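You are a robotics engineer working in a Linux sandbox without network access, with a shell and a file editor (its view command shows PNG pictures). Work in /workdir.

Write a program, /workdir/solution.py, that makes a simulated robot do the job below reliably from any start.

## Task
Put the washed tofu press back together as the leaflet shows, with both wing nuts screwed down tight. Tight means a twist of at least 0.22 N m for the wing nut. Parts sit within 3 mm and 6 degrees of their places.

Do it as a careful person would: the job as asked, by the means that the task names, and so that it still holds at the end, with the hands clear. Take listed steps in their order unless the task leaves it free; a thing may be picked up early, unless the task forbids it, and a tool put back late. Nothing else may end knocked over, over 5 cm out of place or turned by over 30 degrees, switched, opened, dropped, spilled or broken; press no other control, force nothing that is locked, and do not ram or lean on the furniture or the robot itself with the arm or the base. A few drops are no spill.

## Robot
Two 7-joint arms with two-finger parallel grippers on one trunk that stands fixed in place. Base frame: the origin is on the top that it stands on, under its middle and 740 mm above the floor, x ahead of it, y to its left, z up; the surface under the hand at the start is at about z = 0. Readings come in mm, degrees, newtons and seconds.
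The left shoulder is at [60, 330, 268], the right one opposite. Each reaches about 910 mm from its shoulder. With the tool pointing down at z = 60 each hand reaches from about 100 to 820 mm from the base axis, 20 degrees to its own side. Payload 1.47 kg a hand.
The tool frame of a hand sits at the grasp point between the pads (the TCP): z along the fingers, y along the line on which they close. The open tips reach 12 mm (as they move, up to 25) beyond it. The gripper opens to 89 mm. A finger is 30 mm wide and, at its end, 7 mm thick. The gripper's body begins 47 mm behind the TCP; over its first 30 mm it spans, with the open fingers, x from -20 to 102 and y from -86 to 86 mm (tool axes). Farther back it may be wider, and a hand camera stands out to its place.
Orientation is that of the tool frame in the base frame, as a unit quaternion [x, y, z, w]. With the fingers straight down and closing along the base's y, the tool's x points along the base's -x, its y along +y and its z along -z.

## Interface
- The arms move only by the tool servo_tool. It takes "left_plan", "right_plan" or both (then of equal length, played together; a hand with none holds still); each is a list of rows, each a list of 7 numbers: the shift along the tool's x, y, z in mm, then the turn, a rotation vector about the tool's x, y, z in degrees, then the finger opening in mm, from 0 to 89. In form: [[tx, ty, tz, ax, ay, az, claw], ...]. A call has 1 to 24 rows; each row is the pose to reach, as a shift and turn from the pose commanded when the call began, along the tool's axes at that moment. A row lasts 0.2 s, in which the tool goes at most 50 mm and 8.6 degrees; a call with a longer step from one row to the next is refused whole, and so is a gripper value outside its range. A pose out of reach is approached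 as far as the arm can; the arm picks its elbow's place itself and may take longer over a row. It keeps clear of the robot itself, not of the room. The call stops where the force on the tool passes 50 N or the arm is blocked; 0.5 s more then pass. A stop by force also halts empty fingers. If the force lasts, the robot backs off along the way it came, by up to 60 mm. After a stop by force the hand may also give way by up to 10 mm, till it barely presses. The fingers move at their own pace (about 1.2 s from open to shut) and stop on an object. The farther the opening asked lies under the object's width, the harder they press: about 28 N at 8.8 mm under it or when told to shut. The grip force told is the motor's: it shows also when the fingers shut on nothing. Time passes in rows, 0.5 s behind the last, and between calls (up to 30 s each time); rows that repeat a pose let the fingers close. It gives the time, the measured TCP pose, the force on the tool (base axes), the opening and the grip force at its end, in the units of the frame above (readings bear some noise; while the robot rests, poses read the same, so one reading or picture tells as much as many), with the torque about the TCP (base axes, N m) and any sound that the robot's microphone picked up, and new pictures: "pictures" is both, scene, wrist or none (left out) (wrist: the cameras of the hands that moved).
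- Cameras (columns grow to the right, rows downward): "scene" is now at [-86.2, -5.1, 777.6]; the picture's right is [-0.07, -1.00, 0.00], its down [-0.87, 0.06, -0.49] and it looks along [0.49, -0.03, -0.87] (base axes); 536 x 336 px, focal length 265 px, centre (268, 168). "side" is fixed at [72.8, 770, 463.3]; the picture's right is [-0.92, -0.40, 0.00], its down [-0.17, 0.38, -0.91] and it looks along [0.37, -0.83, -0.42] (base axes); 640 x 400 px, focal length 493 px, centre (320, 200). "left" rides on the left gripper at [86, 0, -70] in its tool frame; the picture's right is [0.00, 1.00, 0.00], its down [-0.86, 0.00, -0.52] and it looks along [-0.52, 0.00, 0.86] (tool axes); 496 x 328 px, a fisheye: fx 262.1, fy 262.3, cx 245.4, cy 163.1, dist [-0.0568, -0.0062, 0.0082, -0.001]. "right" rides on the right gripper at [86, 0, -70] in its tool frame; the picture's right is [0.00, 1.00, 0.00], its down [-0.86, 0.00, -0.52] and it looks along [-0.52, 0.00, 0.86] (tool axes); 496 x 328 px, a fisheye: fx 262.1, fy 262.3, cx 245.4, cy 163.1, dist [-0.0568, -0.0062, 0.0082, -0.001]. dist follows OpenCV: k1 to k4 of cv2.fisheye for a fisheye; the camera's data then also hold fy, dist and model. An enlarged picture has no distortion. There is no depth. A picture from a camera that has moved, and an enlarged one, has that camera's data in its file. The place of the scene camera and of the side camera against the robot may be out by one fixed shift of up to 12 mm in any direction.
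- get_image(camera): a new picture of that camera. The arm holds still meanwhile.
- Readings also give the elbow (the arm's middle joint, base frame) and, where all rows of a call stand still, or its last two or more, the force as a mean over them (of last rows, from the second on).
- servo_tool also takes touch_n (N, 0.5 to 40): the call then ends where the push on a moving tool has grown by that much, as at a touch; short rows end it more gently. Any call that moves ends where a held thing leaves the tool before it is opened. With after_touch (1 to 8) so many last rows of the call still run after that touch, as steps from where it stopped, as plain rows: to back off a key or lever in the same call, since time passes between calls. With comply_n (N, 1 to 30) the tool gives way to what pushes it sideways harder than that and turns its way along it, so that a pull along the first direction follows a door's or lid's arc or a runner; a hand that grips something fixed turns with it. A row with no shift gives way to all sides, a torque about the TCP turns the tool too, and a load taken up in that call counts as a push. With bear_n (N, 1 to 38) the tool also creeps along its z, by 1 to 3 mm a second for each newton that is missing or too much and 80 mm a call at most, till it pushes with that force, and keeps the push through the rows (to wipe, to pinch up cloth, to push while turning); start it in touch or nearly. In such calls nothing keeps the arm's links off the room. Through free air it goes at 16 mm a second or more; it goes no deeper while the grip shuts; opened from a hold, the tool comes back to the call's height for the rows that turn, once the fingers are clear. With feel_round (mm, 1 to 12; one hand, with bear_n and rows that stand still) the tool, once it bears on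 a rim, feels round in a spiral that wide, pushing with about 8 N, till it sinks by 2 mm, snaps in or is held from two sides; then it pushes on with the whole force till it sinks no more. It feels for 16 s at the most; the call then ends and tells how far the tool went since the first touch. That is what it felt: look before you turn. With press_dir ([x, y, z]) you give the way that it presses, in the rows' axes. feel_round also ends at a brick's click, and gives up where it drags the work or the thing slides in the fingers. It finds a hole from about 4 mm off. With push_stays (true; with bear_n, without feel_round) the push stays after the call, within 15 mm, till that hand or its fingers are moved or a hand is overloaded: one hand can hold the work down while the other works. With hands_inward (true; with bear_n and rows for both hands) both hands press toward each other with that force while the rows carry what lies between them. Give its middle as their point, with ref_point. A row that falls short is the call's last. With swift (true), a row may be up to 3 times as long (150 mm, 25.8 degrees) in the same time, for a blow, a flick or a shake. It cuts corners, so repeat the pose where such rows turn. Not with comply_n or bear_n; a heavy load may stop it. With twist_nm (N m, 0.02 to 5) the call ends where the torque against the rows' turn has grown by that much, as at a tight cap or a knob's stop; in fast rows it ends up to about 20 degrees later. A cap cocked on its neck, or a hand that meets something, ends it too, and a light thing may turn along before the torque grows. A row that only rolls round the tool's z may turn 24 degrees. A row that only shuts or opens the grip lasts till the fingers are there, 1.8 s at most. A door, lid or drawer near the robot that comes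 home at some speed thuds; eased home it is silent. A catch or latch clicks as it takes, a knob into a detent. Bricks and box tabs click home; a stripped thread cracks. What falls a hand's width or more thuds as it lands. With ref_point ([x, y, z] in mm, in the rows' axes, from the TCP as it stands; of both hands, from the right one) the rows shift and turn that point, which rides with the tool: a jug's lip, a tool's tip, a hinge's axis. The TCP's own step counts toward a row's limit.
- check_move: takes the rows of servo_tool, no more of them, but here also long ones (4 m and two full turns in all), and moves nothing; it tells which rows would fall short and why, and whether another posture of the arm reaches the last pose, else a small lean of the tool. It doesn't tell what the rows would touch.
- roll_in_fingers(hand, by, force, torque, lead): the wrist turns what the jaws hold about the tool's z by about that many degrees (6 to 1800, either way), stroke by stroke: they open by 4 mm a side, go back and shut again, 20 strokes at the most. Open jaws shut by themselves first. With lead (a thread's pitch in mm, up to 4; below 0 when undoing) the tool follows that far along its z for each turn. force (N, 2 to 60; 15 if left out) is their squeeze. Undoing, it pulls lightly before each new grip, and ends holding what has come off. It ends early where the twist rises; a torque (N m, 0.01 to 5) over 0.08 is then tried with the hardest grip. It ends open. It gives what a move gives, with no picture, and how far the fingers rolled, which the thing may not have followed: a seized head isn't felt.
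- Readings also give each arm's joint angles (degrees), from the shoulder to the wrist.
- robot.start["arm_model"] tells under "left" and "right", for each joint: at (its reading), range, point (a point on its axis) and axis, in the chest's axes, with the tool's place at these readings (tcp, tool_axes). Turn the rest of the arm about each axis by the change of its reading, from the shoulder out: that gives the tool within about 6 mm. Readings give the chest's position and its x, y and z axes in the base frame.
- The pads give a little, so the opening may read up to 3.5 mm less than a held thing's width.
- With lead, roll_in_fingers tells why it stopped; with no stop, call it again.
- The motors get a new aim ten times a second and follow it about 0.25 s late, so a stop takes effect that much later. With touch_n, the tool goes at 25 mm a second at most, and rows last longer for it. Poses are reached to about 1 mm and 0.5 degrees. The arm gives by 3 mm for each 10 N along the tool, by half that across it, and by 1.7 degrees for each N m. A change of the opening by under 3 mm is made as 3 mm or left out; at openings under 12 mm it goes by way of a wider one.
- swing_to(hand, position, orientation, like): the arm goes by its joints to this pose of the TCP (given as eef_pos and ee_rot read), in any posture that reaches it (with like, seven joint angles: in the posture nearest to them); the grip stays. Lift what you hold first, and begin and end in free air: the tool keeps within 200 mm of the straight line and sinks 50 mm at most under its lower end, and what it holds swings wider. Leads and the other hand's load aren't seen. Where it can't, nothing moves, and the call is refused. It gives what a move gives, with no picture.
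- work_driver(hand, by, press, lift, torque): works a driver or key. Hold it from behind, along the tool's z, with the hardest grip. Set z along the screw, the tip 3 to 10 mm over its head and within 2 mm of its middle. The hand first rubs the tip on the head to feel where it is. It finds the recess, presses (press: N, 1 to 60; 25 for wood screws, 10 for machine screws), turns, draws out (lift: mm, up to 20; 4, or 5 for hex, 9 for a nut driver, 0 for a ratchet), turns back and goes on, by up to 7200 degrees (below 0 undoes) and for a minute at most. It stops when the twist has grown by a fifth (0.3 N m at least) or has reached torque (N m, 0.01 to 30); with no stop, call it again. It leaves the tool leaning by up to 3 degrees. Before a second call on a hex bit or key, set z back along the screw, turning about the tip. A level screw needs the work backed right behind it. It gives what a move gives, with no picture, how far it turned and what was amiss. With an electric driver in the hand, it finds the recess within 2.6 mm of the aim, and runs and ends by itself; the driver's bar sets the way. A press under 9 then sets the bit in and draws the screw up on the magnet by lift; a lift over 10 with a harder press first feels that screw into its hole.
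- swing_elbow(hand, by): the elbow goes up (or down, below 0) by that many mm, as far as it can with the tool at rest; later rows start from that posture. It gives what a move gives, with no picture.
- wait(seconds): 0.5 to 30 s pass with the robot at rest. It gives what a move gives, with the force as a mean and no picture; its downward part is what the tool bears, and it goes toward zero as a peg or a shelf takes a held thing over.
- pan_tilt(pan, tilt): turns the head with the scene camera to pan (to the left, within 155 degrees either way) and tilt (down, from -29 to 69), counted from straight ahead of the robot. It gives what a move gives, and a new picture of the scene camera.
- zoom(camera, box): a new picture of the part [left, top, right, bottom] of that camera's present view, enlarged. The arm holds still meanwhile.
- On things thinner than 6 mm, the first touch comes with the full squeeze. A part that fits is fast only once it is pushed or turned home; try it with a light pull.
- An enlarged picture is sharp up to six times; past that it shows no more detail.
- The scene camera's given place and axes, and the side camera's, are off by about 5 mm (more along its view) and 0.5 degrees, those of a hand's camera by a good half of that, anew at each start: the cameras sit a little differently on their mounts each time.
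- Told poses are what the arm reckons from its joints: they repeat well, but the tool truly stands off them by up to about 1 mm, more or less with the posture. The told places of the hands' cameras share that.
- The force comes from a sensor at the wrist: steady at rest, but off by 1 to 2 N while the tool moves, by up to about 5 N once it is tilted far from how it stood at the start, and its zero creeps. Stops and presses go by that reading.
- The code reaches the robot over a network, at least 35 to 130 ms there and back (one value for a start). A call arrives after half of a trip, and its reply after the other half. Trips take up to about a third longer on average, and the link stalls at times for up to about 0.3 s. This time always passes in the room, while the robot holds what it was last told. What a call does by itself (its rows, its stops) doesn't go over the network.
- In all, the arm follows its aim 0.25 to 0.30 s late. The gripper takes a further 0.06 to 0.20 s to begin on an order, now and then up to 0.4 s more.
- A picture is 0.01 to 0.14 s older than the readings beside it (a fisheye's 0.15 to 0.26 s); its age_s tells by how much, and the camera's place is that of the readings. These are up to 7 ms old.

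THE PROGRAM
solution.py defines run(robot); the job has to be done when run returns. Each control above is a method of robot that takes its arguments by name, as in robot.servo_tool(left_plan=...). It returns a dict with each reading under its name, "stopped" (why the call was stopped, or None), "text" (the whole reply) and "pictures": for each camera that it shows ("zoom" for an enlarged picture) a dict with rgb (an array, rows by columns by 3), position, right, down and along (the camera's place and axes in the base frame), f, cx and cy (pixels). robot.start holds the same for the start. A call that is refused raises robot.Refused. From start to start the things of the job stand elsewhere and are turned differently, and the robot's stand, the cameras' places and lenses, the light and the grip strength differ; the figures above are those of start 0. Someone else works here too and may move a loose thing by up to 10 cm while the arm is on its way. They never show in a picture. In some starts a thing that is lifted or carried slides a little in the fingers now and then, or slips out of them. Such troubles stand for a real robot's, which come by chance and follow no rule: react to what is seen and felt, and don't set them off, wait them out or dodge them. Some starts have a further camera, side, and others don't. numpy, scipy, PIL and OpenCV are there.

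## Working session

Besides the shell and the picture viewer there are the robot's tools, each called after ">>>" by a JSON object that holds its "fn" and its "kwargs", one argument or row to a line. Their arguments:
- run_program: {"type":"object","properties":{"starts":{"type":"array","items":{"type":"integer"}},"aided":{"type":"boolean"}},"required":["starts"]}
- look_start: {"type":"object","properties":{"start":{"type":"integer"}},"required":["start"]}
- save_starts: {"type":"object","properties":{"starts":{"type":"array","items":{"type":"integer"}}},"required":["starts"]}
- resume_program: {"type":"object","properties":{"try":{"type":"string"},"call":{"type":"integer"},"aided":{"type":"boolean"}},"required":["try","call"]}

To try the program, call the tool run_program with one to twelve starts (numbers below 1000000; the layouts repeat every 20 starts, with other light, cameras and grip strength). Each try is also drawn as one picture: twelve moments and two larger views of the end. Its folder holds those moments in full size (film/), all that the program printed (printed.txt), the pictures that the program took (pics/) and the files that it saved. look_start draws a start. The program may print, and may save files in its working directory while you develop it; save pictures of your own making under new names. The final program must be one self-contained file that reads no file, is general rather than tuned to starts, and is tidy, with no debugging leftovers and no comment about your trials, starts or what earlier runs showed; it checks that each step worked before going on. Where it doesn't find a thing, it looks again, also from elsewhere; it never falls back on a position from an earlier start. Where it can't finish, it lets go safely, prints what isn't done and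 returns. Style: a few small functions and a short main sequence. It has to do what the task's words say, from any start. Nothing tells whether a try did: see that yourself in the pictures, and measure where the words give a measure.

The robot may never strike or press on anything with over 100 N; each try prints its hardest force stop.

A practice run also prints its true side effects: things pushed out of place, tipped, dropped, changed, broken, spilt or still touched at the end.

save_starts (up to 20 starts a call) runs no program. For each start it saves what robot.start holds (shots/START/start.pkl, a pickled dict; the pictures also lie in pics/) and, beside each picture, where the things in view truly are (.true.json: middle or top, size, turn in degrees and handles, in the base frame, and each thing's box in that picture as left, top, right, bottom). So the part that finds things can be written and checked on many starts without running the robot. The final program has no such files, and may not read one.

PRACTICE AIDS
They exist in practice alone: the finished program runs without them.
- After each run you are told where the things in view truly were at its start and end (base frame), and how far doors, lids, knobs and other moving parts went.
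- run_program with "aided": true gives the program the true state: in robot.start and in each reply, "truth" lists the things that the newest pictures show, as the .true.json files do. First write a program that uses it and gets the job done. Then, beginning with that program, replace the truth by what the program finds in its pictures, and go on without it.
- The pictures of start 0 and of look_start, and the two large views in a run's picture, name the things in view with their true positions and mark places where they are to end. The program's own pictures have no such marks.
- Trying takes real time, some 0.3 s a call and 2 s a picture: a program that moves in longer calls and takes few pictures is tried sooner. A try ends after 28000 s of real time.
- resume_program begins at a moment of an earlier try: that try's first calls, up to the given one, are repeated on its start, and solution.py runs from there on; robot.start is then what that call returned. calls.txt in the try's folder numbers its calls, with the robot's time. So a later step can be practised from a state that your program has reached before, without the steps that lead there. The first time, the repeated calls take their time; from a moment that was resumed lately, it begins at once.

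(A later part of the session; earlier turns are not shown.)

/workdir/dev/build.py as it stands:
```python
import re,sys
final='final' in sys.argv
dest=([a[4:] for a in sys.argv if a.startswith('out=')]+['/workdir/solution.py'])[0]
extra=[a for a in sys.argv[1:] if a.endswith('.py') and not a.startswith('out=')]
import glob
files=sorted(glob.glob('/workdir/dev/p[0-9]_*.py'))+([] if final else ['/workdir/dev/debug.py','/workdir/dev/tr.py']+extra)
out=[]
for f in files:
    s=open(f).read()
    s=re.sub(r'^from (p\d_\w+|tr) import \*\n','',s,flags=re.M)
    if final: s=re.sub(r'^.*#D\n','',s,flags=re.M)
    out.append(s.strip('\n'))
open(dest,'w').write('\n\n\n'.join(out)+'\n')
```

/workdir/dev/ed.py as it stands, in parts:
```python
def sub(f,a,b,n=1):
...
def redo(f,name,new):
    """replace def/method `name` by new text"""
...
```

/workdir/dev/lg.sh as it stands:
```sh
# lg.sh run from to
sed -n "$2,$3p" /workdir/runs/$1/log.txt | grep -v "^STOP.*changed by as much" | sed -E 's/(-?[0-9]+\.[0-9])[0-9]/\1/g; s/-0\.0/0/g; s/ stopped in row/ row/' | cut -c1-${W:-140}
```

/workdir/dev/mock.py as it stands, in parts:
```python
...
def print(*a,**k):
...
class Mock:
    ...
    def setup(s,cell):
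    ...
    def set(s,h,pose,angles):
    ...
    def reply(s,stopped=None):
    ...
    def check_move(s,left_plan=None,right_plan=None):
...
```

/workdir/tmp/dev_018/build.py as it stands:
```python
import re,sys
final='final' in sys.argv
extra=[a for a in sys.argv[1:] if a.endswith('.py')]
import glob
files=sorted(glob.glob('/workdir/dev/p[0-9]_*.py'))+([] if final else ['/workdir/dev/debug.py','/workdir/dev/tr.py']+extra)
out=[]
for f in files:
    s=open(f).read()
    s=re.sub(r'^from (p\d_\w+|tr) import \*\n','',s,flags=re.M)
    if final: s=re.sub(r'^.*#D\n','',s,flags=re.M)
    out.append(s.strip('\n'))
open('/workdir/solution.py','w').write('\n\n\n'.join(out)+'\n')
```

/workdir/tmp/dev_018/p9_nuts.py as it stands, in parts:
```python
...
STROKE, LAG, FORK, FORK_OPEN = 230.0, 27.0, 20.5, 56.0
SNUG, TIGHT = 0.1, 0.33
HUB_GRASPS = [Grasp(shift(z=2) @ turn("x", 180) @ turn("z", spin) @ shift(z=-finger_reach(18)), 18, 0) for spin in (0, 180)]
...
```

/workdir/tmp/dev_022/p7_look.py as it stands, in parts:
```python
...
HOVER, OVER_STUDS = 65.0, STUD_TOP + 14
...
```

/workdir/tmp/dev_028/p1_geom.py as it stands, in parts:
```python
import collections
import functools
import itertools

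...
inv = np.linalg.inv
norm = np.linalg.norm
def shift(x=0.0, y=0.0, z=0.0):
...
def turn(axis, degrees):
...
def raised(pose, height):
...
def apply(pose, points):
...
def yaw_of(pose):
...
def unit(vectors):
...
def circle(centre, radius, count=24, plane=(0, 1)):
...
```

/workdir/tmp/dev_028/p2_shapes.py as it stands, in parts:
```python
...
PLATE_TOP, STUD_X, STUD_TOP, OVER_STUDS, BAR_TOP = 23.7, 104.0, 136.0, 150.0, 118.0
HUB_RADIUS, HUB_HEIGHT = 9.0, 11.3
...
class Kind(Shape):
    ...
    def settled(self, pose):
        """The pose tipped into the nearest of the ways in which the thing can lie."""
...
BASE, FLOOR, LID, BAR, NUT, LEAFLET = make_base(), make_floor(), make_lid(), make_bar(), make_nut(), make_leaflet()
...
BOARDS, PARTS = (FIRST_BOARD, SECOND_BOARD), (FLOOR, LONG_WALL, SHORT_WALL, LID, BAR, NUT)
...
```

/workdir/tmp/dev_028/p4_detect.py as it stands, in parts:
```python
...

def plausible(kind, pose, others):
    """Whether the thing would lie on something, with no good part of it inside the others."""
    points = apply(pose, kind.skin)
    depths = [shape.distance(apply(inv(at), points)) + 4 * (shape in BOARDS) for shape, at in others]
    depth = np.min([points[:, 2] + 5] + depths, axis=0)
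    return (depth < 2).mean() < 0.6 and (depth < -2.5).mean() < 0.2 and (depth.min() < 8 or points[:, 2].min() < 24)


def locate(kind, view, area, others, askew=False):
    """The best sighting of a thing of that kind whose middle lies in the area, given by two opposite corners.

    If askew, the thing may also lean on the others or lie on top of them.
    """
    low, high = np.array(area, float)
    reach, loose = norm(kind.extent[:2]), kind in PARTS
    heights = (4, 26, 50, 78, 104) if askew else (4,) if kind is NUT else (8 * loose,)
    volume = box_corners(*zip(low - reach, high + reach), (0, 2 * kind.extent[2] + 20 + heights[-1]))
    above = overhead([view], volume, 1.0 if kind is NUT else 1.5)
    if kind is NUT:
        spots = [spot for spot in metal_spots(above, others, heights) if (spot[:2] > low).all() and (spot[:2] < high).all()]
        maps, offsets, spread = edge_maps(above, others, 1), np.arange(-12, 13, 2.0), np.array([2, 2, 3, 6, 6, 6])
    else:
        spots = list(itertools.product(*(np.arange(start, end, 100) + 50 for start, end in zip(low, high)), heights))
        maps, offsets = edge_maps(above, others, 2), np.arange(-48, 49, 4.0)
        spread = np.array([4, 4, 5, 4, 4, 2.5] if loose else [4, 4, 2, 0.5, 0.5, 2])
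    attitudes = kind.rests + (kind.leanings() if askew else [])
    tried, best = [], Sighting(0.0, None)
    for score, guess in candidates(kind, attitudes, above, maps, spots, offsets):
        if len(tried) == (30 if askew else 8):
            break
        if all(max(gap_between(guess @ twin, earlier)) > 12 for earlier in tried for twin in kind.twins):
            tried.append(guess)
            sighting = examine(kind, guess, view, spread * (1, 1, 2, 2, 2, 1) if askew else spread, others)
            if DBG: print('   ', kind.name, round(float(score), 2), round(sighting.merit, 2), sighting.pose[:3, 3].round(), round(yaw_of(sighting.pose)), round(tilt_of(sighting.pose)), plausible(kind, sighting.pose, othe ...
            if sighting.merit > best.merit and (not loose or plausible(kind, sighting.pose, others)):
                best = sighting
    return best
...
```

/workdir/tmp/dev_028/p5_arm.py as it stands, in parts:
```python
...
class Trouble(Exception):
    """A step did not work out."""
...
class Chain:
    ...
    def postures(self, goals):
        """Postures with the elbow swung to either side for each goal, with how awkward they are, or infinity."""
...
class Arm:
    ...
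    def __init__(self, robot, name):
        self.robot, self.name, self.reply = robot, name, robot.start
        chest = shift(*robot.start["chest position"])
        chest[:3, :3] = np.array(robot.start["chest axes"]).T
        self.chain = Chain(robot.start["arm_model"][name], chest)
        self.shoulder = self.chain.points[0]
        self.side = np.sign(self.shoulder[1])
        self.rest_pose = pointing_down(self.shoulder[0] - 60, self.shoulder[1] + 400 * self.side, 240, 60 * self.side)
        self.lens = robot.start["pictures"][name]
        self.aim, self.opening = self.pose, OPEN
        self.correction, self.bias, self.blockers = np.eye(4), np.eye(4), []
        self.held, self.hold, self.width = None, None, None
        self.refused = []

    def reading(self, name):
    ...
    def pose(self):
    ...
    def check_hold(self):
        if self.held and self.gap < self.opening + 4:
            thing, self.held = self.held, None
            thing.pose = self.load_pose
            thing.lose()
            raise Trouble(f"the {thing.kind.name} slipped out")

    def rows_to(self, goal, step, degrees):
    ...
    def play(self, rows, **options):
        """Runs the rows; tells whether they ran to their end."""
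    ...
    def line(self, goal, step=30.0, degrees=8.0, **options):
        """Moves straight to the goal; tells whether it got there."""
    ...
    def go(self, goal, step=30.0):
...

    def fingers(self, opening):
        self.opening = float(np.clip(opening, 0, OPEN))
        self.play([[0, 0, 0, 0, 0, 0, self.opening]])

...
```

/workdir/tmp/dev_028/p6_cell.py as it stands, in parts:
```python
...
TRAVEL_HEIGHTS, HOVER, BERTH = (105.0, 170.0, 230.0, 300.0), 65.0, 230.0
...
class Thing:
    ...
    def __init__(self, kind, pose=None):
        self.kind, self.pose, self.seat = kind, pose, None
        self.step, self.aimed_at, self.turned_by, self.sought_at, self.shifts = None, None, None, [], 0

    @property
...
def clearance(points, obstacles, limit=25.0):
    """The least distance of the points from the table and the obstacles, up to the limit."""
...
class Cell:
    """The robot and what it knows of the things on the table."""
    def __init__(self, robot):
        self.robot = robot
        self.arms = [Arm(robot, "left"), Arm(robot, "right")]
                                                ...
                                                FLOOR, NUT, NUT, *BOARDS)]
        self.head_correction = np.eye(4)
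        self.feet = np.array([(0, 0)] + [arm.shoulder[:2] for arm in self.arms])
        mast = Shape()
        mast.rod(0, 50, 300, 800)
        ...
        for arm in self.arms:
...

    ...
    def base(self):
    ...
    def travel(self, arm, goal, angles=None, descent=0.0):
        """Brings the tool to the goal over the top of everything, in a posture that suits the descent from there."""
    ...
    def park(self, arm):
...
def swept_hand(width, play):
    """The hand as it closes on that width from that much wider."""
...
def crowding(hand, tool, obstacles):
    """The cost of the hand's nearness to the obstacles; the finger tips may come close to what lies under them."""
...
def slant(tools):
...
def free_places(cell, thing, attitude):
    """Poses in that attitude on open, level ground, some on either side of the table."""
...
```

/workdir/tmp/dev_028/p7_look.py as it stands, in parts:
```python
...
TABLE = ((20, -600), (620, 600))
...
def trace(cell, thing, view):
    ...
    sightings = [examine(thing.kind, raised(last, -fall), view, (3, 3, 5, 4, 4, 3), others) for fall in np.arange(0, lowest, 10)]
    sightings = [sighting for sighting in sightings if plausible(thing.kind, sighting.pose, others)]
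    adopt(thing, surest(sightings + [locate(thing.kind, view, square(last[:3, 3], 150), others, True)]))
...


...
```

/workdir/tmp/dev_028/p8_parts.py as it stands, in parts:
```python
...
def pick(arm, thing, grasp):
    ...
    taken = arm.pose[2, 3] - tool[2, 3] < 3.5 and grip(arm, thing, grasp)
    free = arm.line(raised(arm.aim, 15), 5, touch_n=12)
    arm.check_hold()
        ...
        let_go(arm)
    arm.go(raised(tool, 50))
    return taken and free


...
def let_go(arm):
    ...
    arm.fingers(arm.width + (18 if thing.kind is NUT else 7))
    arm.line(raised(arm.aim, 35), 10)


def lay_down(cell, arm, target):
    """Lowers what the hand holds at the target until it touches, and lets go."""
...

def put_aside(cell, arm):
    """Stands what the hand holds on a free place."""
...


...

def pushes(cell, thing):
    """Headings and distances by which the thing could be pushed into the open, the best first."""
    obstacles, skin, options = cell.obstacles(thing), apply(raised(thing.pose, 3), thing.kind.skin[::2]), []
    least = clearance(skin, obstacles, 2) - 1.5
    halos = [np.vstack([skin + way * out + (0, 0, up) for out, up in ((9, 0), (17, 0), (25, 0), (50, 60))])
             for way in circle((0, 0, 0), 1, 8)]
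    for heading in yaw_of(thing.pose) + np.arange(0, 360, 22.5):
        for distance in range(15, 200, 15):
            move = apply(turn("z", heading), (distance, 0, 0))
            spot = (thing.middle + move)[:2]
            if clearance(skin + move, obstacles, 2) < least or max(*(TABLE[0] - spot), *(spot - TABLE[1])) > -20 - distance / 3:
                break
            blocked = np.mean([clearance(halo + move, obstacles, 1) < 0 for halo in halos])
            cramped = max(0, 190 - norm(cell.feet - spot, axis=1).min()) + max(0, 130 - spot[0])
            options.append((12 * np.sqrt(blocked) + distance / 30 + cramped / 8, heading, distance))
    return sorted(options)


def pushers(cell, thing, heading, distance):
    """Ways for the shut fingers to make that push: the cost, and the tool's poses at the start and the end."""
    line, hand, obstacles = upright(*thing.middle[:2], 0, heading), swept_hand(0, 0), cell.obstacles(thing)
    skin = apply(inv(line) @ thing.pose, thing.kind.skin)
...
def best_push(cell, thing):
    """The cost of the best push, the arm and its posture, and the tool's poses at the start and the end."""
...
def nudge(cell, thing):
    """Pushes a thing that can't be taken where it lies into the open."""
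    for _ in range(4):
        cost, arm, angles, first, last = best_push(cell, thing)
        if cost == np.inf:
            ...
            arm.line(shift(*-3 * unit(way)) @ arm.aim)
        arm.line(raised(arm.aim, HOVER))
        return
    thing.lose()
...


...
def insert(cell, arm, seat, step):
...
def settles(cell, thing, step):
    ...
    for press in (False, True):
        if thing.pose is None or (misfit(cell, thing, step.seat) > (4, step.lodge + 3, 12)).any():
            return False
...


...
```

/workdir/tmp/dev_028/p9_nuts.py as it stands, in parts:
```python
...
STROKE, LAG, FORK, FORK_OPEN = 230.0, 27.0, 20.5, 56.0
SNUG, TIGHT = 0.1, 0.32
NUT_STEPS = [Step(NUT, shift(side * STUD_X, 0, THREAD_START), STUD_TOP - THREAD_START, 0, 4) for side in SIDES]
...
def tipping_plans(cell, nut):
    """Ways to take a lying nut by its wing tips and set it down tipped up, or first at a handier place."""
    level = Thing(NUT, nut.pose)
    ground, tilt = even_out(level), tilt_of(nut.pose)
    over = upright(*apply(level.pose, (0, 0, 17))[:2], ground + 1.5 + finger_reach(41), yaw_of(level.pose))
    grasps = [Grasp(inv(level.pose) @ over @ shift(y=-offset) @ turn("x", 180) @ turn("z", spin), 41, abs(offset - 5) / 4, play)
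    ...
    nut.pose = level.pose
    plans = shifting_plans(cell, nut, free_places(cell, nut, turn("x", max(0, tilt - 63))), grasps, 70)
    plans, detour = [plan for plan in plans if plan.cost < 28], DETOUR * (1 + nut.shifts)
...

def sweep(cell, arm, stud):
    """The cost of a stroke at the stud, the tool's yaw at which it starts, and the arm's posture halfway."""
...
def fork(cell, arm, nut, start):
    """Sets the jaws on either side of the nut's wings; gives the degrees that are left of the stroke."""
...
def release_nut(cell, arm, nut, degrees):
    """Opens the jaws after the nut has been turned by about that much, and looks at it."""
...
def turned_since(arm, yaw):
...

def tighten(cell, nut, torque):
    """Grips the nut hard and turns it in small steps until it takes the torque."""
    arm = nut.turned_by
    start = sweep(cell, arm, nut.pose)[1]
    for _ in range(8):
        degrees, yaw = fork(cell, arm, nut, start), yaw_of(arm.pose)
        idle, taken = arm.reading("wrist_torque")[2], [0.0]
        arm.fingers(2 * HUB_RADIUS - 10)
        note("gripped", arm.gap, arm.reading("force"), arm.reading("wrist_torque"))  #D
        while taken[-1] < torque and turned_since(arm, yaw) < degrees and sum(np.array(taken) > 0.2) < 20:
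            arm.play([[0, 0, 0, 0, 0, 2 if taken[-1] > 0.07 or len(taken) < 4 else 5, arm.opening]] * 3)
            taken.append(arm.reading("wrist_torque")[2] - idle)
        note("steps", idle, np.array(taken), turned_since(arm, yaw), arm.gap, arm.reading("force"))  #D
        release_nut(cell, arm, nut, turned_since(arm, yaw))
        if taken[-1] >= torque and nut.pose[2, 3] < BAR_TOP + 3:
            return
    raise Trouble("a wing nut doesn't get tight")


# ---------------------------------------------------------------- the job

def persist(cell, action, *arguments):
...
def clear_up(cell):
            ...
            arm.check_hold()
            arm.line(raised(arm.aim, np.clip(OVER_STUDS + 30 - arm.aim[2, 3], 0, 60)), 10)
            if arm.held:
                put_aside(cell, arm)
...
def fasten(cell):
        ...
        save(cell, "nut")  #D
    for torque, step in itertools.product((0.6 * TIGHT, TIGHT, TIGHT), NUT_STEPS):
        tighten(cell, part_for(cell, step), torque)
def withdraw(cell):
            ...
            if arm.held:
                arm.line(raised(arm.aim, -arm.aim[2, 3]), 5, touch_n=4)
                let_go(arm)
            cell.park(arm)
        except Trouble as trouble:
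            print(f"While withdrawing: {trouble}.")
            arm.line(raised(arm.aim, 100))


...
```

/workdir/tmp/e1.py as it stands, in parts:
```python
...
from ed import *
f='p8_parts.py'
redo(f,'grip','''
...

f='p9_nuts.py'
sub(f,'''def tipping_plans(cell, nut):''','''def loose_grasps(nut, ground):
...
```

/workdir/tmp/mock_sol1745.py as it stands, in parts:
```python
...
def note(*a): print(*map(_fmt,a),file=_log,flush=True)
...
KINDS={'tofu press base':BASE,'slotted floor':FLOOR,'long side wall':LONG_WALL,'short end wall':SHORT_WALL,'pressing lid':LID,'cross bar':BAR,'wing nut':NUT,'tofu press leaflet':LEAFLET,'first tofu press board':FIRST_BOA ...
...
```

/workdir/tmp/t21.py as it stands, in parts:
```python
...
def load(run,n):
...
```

View /workdir/tmp/m.png

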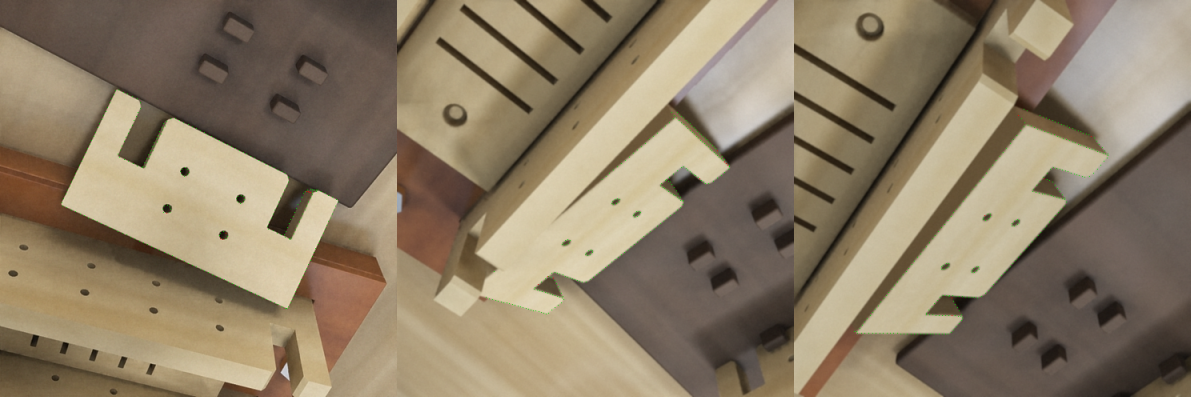

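```bash
cd /workdir/dev; cat > x8.py <<'EOF'
def run(robot):
    cell=Cell(robot); L,R=cell.arms
    cell.park(R)
    P=shift(168.8,319.7,43.4); P[:3,:3]=Rotation.from_quat([0.948,-0.065,-0.31,-0.02]).as_matrix()
    q=np.array([4.3,-14.3,2.5,169,0,61,-1.3])
    cell.travel(L,raised(P,50),q); note(L.angles)
    L.go(P); note(L.angles)
    def ask(tag):
        for mv in ((0,0,18),(0,0,36),(0,0,70),(20,0,36),(40,0,70)):
            rows=np.array(L.rows_to(shift(*mv)@L.aim,18,8)[0]).tolist()
            note(tag,mv,robot.check_move(left_plan=rows)['text'][:260].replace('\n',' '))
    ask('open'); L.fingers(7); ask('shut')
    ok=L.line(raised(P,36)); note(ok,L.angles,L.pose[:3,3],L.reply['text'][-300:])
    ok=L.line(raised(P,70)); note(ok,L.angles,L.pose[:3,3])
EOF
python3 build.py x8.py
```

```text
(no output)
```

>>> {"fn": "run_program", "kwargs": {
  "starts": [15]
}}

```text
start 15: the program ran to its end; ended at 16 s after 18 calls; force stops 0; side effects: none; picture: runs/029_start15/film.png
truly, at the start (base frame, mm): tofu press base middle [345.0, 108.0, 68.0], turned -161.0 degrees; slotted floor middle [224.0, 529.0, 16.0], turned 172.0 degrees; long side wall middle [372.0, 435.0, 38.0], turned -101.0 degrees; short end wall middle [279.0, -110.0, 36.0], turned -7.0 degrees; long side wall middle [450.0, 419.0, 38.0], turned -101.0 degrees; short end wall middle [271.0, -175.0, 36.0], turned -7.0 degrees; pressing lid middle [365.0, -272.0, 41.0], turned -97.0 degrees; cross bar middle [443.0, -226.0, 24.0], turned -97.0 degrees; wing nut middle [166.0, 322.0, 9.0], turned 28.0 degrees; wing nut middle [252.0, -287.0, 17.0], turned 151.0 degrees; tofu press leaflet middle [604.0, 39.0, 133.0], turned -90.0 degrees; first tofu press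 board middle [357.0, 438.0, 9.0], turned -101.0 degrees; second tofu press board middle [332.0, -212.0, 9.0], turned -97.0 degrees
truly, at the end (base frame, mm): tofu press base middle [345.0, 108.0, 68.0], turned -161.0 degrees; slotted floor middle [224.0, 529.0, 16.0], turned 172.0 degrees; long side wall middle [372.0, 435.0, 38.0], turned -101.0 degrees; short end wall middle [279.0, -110.0, 36.0], turned -7.0 degrees; long side wall middle [450.0, 419.0, 38.0], turned -101.0 degrees; short end wall middle [271.0, -175.0, 36.0], turned -7.0 degrees; pressing lid middle [365.0, -272.0, 41.0], turned -97.0 degrees; cross bar middle [443.0, -226.0, 24.0], turned -97.0 degrees; wing nut middle [163.0, 318.0, 9.0], turned 30.0 degrees; wing nut middle [252.0, -287.0, 17.0], turned 151.0 degrees; first tofu press board middle [357.0, 438.0, 9.0], turned -101.0 degrees
```

```bash
cd /workdir; cut -c1-330 runs/029_start15/log.txt | grep -v "^left_"
```

```text
[-2.10 -27 9.70 168 2.90 75 -4.70]
[-2.80 -14.90 10.50 170 2.20 61 -3.30]
open (0, 0, 18) every row is in reach
open (0, 0, 36) every row is in reach
open (0, 0, 70) every row is in reach
open (20, 0, 36) every row is in reach
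open (40, 0, 70) every row is in reach
shut (0, 0, 18) left hand would fall short: row 1, 2 (row 1: the arm would meet the robot's body; short by 8.0 mm and 0.0 degrees; no clear posture reaches the last pose from here; it does with the tool turned by [7.0, -12.0, -6.0] degrees about the base axes)
shut (0, 0, 36) left hand would fall short: row 1, 2, 3 (row 1: the arm would meet the robot's body; short by 11.0 mm and 0.0 degrees; no clear posture reaches the last pose from here; it does with the tool turned by [7.0, -12.0, -6.0] degrees about the base axes)
shut (0, 0, 70) left hand would fall short: row 1, 2, 3, 4 (row 1: the arm would meet the robot's body; short by 16.0 mm and 0.0 degrees; another posture of the arm reaches the last pose)
shut (20, 0, 36) every row is in reach
shut (40, 0, 70) every row is in reach
SHORT left 35.41 0.43 [-2.90 -15.10 10.40 169 2.10 61 -3.40] t: 15.2
left
False [-2.90 -15.10 10.40 169 2.10 61 -3.40] [169 320 44] force: 0.0
right_joint angles: [-92.7, -12.7, -5.5, 128.2, -1.3, 64.6, -37.5]
right_elbow: [56.1, -316.1, 564.9]
left joints allow a turn about the tool's z of: [0.0, 0.0]
chest position: [-0.1, -0.1, 268.0]
chest axes: [[1.0, 0.0, 0.0], [0.0, 1.0, 0.0], [0.0, 0.0, 1.0]]
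head pan, tilt: [20.1, 60.5]
SHORT left 69.40 0.34 [-2.90 -15.10 10.40 169 2.10 61 -3.40] t: 16.0
False [-2.90 -15.10 10.40 169 2.10 61 -3.40] [169 320 44]
```

```bash
cd /workdir/dev; cat > /workdir/tmp/e2.py <<'EOF'
import sys; sys.path.insert(0,'/workdir/dev')
from ed import *
f='p4_detect.py'
redo(f,'plausible','''
def plausible(kind, pose, view, others):
    """Whether the thing would lie on something, with no good part of it inside the others, and is not one of them."""
    points, middle = apply(pose, kind.skin), apply(pose, kind.middle)
    ray = unit(middle - view.pose[:3, 3])
    if any(shape is kind and norm(np.cross(ray, apply(at, kind.middle) - middle)) < 12 for shape, at in others):
        return False
    depths = [shape.distance(apply(inv(at), points)) + 4 * (shape in BOARDS) for shape, at in others]
    depth = np.min([points[:, 2] + 5] + depths, axis=0)
    return (depth < 2).mean() < 0.6 and (depth < -2.5).mean() < 0.2 and (depth.min() < 8 or points[:, 2].min() < 24)
''')
sub(f,'plausible(kind, sighting.pose, others)','plausible(kind, sighting.pose, view, others)',2)
sub('p7_look.py','plausible(thing.kind, sighting.pose, others)','plausible(thing.kind, sighting.pose, view, others)')
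f='p5_arm.py'
sub(f,'''    def fingers(self, opening):''','''    def rise(self, height, step=10.0, **options):
        """Moves up, and also away from the robot's body where that is too near; tells whether it got there."""
        goal, offsets = raised(self.aim, height), self.aim[:2, 3] - self.feet
        away = shift(*25 * unit(offsets[norm(offsets, axis=1).argmin()]))
        return self.line(goal, step, **options) or not self.reply["stopped"] and self.line(away @ goal, step, **options)

    def fingers(self, opening):''')
sub(f,'''        self.side = np.sign(self.shoulder[1])
''','''        self.side, self.feet = np.sign(self.shoulder[1]), self.shoulder[:2] * [(0, 0), (1, 1), (1, -1)]
''')
f='p6_cell.py'
sub(f,'''        self.feet = np.array([(0, 0)] + [arm.shoulder[:2] for arm in self.arms])
''','''        self.feet = self.arms[0].feet
''')
sub(f,'''        self.step, self.aimed_at, self.turned_by, self.sought_at, self.shifts = None, None, None, [], 0
''','''        self.step, self.aimed_at, self.turned_by = None, None, None
        self.sought_at, self.stuck_at, self.shifts = [], [], 0
''')
f='p8_parts.py'
sub(f,'''    free = arm.line(raised(arm.aim, 15), 5, touch_n=12)''','''    free = arm.rise(15, 5, touch_n=12)''')
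sub(f,'''    arm.go(raised(tool, 50))
    return taken and free''','''    arm.rise(35, 20)
    arm.check_hold()
    return taken and free''')
sub(f,'''    arm.line(raised(arm.aim, 35), 10)
''','''    arm.rise(35)
''')
sub(f,'''        arm.line(raised(arm.aim, HOVER))
''','''        arm.rise(HOVER, 30)
''')
redo(f,'put_aside','''
def set_down(arm):
    """Lowers what the hand holds where it is, until it rests, and lets go."""
    arm.line(raised(arm.aim, -arm.aim[2, 3]), 5, touch_n=4)
    arm.check_hold()
    let_go(arm)


def put_aside(cell, arm):
    """Lays what the hand holds on a free place, or else down where it is."""
    thing, hand = arm.held, swept_hand(round(arm.width), 8)
    for attitude in (thing.kind.settled(arm.load_pose), arm.load_pose):
        places = free_places(cell, thing, attitude)
        tools = [raised(place, 5) @ inv(arm.hold) for place in places]
        costs = [crowding(hand, tool, cell.obstacles()) for tool in tools] + cell.postures(arm, tools, 110)[1] if tools else []
        if min(costs, default=np.inf) < np.inf:
            with contextlib.suppress(NoWay):
                return lay_down(cell, arm, places[np.argmin(costs)])
    set_down(arm)
''')
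sub('p1_geom.py','import collections\n','import collections\nimport contextlib\n')
redo(f,'pushes','''
def pushes(cell, thing):
    """Headings and distances by which the thing could be pushed into the open, the best first."""
    obstacles, skin, options = cell.obstacles(thing), apply(raised(thing.pose, 3), thing.kind.skin[::2]), []
    least = clearance(skin, obstacles, 2) - 1.5
    halos = [np.vstack([skin + way * out + (0, 0, up) for out, up in ((9, 0), (17, 0), (25, 0), (50, 60))])
             for way in circle((0, 0, 0), 1, 8)]
    edges = [yaw_of(pose) + np.arange(0, 360, 90) for shape, pose in obstacles
             if shape in (BASE, *BOARDS) and shape.distance(apply(inv(pose), skin)).min() < 25]
    for heading in np.concatenate([yaw_of(thing.pose) + np.arange(0, 360, 22.5), *edges]):
        for distance in range(15, 260, 15):
            move = apply(turn("z", heading), (distance, 0, 0))
            spot = (thing.middle + move)[:2]
            if clearance(skin + move, obstacles, 2) < least or max(*(TABLE[0] - spot), *(spot - TABLE[1])) > -20 - distance / 3:
                break
            blocked = np.mean([clearance(halo + move, obstacles, 1) < 0 for halo in halos])
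            cramped = max(0, 190 - norm(cell.feet - spot, axis=1).min()) + max(0, 130 - spot[0])
            known = sum(np.exp(-norm(spot - place) / 30) for place in thing.stuck_at)
            options.append((12 * np.sqrt(blocked) + distance / 30 + cramped / 8 + 8 * known, heading, distance))
    return sorted(options)
''')
sub(f,'''    """Pushes a thing that can't be taken where it lies into the open."""
''','''    """Pushes a thing that can't be taken where it lies into the open."""
    thing.stuck_at.append(thing.middle[:2])
''')
f='p9_nuts.py'
sub(f,'''    """Ways to take a lying nut by its wing tips and set it down tipped up, or first at a handier place."""''',
'''    """Ways to take a lying nut by its wing tips and set it down tipped up, or first at a handier place.

    A nut that lies with its wings down takes two such moves.
    """''')
sub(f,'''turn("x", max(0, tilt - 63))), grasps, 70)''','''turn("x", 86 if tilt > 105 else max(0, tilt - 63))), grasps, 70)''')
sub(f,'''            arm.line(raised(arm.aim, np.clip(OVER_STUDS + 30 - arm.aim[2, 3], 0, 60)), 10)
''','''            arm.rise(np.clip(OVER_STUDS + 30 - arm.aim[2, 3], 0, 60))
''')
sub(f,'''                arm.line(raised(arm.aim, -arm.aim[2, 3]), 5, touch_n=4)
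                let_go(arm)
''','''                set_down(arm)
''')
sub(f,'''            arm.line(raised(arm.aim, 100))
''','''            arm.rise(100, 30)
''')
redo(f,'tighten','''
def tighten(cell, nut, torque):
    """Grips the nut hard and turns it in small steps until it takes the torque twice in a row, or far more once."""
    arm = nut.turned_by
    start = sweep(cell, arm, nut.pose)[1]
    for _ in range(8):
        degrees, yaw = fork(cell, arm, nut, start), yaw_of(arm.pose)
        idle, taken, tight = arm.reading("wrist_torque")[2], [0.0], False
        arm.fingers(2 * HUB_RADIUS - 10)
        note("gripped", arm.gap, arm.reading("force"), arm.reading("wrist_torque"))  #D
        while not tight and turned_since(arm, yaw) < degrees and sum(np.array(taken) > 0.2) < 45:
            step = 4 if turned_since(arm, yaw) < 14 else 2 if len(taken) > 18 and taken[-1] < torque - 0.1 else 1
            arm.play([[0, 0, 0, 0, 0, step, arm.opening]] * 3)
            taken.append(arm.reading("wrist_torque")[2] - idle)
            tight = min(taken[-2:]) >= torque or taken[-1] > torque + 0.12
        note("steps", idle, turned_since(arm, yaw), arm.gap, arm.reading("force"), np.array(taken[4:]))  #D
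        release_nut(cell, arm, nut, max(0, turned_since(arm, yaw) - LAG + 4))
        if tight and nut.pose[2, 3] < BAR_TOP + 3:
            return
    raise Trouble("a wing nut doesn't get tight")
''')
sub(f,'SNUG, TIGHT = 0.1, 0.32','SNUG, TIGHT = 0.1, 0.33')
sub(f,'(0.6 * TIGHT, TIGHT, TIGHT)','(0.5 * TIGHT, TIGHT, TIGHT)')
EOF
python3 /workdir/tmp/e2.py && python3 build.py && cat > scene.py <<'EOF'
"""scene(run, n): a Cell in the state of dump n (planning only)."""
import sys,pickle,os,time
sys.argv=sys.argv[:1]
exec(open('/workdir/dev/mock.py').read().split("if __name__=='__main__':")[0])
byname={k.name:k for k in KINDS.values()}
def scene(run,n):
    global N
    N=int(run.split('start')[1])%20
    m=Mock(N); cell=Cell(m); m.setup(cell)
    d=pickle.load(open('/workdir/runs/%s/d%03d.pkl'%(run,n),'rb'))
    out=[]
    for name,p in d['items']+d['others']:
        t=next(u for u in cell.things if u.kind.name==name and u.pose is None); t.pose=p; out.append(t)
    for a in cell.arms: cell.park(a)
    return cell,out[0]
EOF
cat > /workdir/tmp/t22.py <<'EOF'
exec(open('/workdir/dev/scene.py').read())
for n in (56,60,130):
    cell,t=scene('028_start14',n); t.stuck_at.append(t.middle[:2]); t0=time.time()
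    print(n,t.middle,yaw_of(t.pose),yaw_of(cell.base.pose))
    seen=set()
    for c,h,d in pushes(cell,t):
        if h not in seen and len(seen)<6: seen.add(h); print('  ',round(c,1),round(h),d,len(list(pushers(cell,t,h,d))))
    c,arm,ang,a,b=best_push(cell,t); print(c,arm.name,(b-a)[:2,3],slant(a),time.time()-t0)
EOF
python3 /workdir/tmp/t22.py
```

```text
56 [295.47 -80.71  22.91] -177.9040899656822 10.01897842739147
   11.9 0 135 7
   12.9 2 165 6
   12.9 10 90 7
17.01674292329333 left [144.    -0.73] 19.999999999999993 1.3256769180297852
60 [263.64 -81.7   24.1 ] -177.10420015713663 10.01897842739147
   12.4 0 150 7
   13.5 3 60 3
   14.5 -177 45 1
   15.9 180 30 2
   16.6 190 15 3
17.644733916856136 left [159.    -0.81] 19.999999999999993 1.226064682006836
130 [313.24 -75.23  22.  ] -172.20143234001688 9.975569942786064
   11.5 0 120 3
   12.6 8 120 2
   12.9 10 90 3
   16.6 -172 15 1
   16.6 180 15 13
17.159355644820153 left [129.    -0.66] 19.999999999999993 1.1827077865600586
```

```bash
cd /workdir; L=$(grep -n "t 317.20" runs/028_start2/log.txt | head -1 | cut -d: -f1); W=110 bash dev/lg.sh 028_start2 $((L-8)) $((L+24)); echo; L=$(grep -n "t 485.50" runs/028_start17/log.txt | head -1 | cut -d: -f1); W=110 bash dev/lg.sh 028_start17 $((L-5)) $((L+4))
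```

```text
error [-0.8 0 10.8 0.0 0 0.1]
#43 hold 0.8 [0 0 0.0 0 0.0 0]
#44 base 0.8 [0.0 -0.1 -0.1 0.0 0.0 0.0]
error [0.3 0.3 10.8 0 0 0.1]
#45 hold 0.8 [0.0 0 0 0 0 0]
#46 base 0.7 [0 0 0.0 0.0 0 0]
error [0 -0.6 10.8 -0.5 -0.1 -0.3]
lowered -3.0 row 6 ( [0.5 0.6 2.6 0.0 -0.1 0.1]
STOP t 317.2 row 2 (left hand): it sank and bears again, or is held from two sides; the commanded pose is now 
felt ft hand): it sank and bears again, or is [3.9 0.8 -1.3 0 1.1 -0.6]
TROUBLE the long wall doesn't sit in its place
#47 base 0.5 [2.5 0.5 0.1 0 0.0 -0.9]
#48 base 0.6 [0.2 0.1 -0.3 0 -0.1 0]
#49 sits 0.8 [0.7 0 0.2]
SAVED state3 long wall t 336.5
plan short wall left 8.9 [30 0.0 63 180 0.0 0.0] [72 31 -1.1 101 1.0 48 83] False
#50 refind short wall 0.9 [0.5 -1.5 2.5 -0.5 -0.8 0.1]
plan short wall left 8.3 [30 0.0 63 180 0.0 0.0] [72 31 -1.1 102 0 47 84] False
down None [0.3 0.7 -0.4]
grip 12.1 [0.2 0.1 0.2]
STOP t 365.5 row 1 (left hand): the held thing left the tool; the commanded pose is now the measured one
TROUBLE the short wall slipped out
#51 base 0.5 [0.0 -0.1 0.3 0 0.0 0]
locate short wall 0.9 [242 -185 16.8] -173.4 99.3
#52 pick_out
#53 base 0.7 [-1.2 0.1 0.4 0 0 0.0]
#54 sits 0.8 [1.2 2.6 1.2]
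#55 base 0.8 [0.7 0.7 -0.9 0.2 0.0 0.0]
#56 sits 0.8 [0.6 0.1 0.2]
SAVED state4 long wall t 397.8
#57 base 0.8 [0.2 -0.1 -0.1 0.0 0 0]
#58 sits 0.9 [1.4 0.6 0.2]
SAVED state5 long wall t 401.4

error [0 0.3 41 0 -0.2 0.2]
#100 hold 0.8 [0.1 0.0 0 0.1 0.0 0]
#101 base 0.5 [0 -0.1 0 0.0 0 0]
error [0.0 0.4 41 0.3 0.1 0.2]
lowered -3 row 6 ( [0.1 -0.3 33 0 -0.4 -0.2]
STOP t 485.5 row 2 (right hand): it sank and bears again, or is held from two sides; the commanded pose is now
felt ght hand): it sank and bears again, or i [-4.0 -0.2 -1.7 -0.1 1.4 0]
#102 base 0.7 [0.6 0.1 0.2 0.0 0.0 0]
#103 sits 0.9 [1.5 0.0 0.5]
SAVED state7 cross bar t 491.9
```

```bash
cd /workdir/dev; cat > /workdir/tmp/e3.py <<'EOF'
import sys; sys.path.insert(0,'/workdir/dev')
from ed import *
sub('p5_arm.py','''        if self.held and self.gap < self.opening + 4:''','''        if self.held and (self.gap < self.opening + 4 or "left the tool" in str(self.reply["stopped"])):''')
sub('p8_parts.py','(4, step.lodge + 3, 12)','(7, step.lodge + 3, 12)')
EOF
python3 /workdir/tmp/e3.py; bash runmock.sh 15 2; python3 build.py; mkdir -p ../tmp/dev_030; cp p*_*.py ../tmp/dev_030/
```

```text
15 cpu 51 calls 383 slr:l10 lol:l4 lol:l4 shl:l7 shl:l8 lid:l5 crr:r4 wit:l19 wit:r11 wit:r4 wit:l5 wit:l12 wit:r4 wit:r5
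2 cpu 54 calls 396 slr:l17 lol:r4 lol:l4 shl:l8 shl:r9 lid:r5 crr:r3 wit:r16 wit:r7 wit:r4 wit:r4 wit:l21 wit:l7 wit:l4 wit:r4
```

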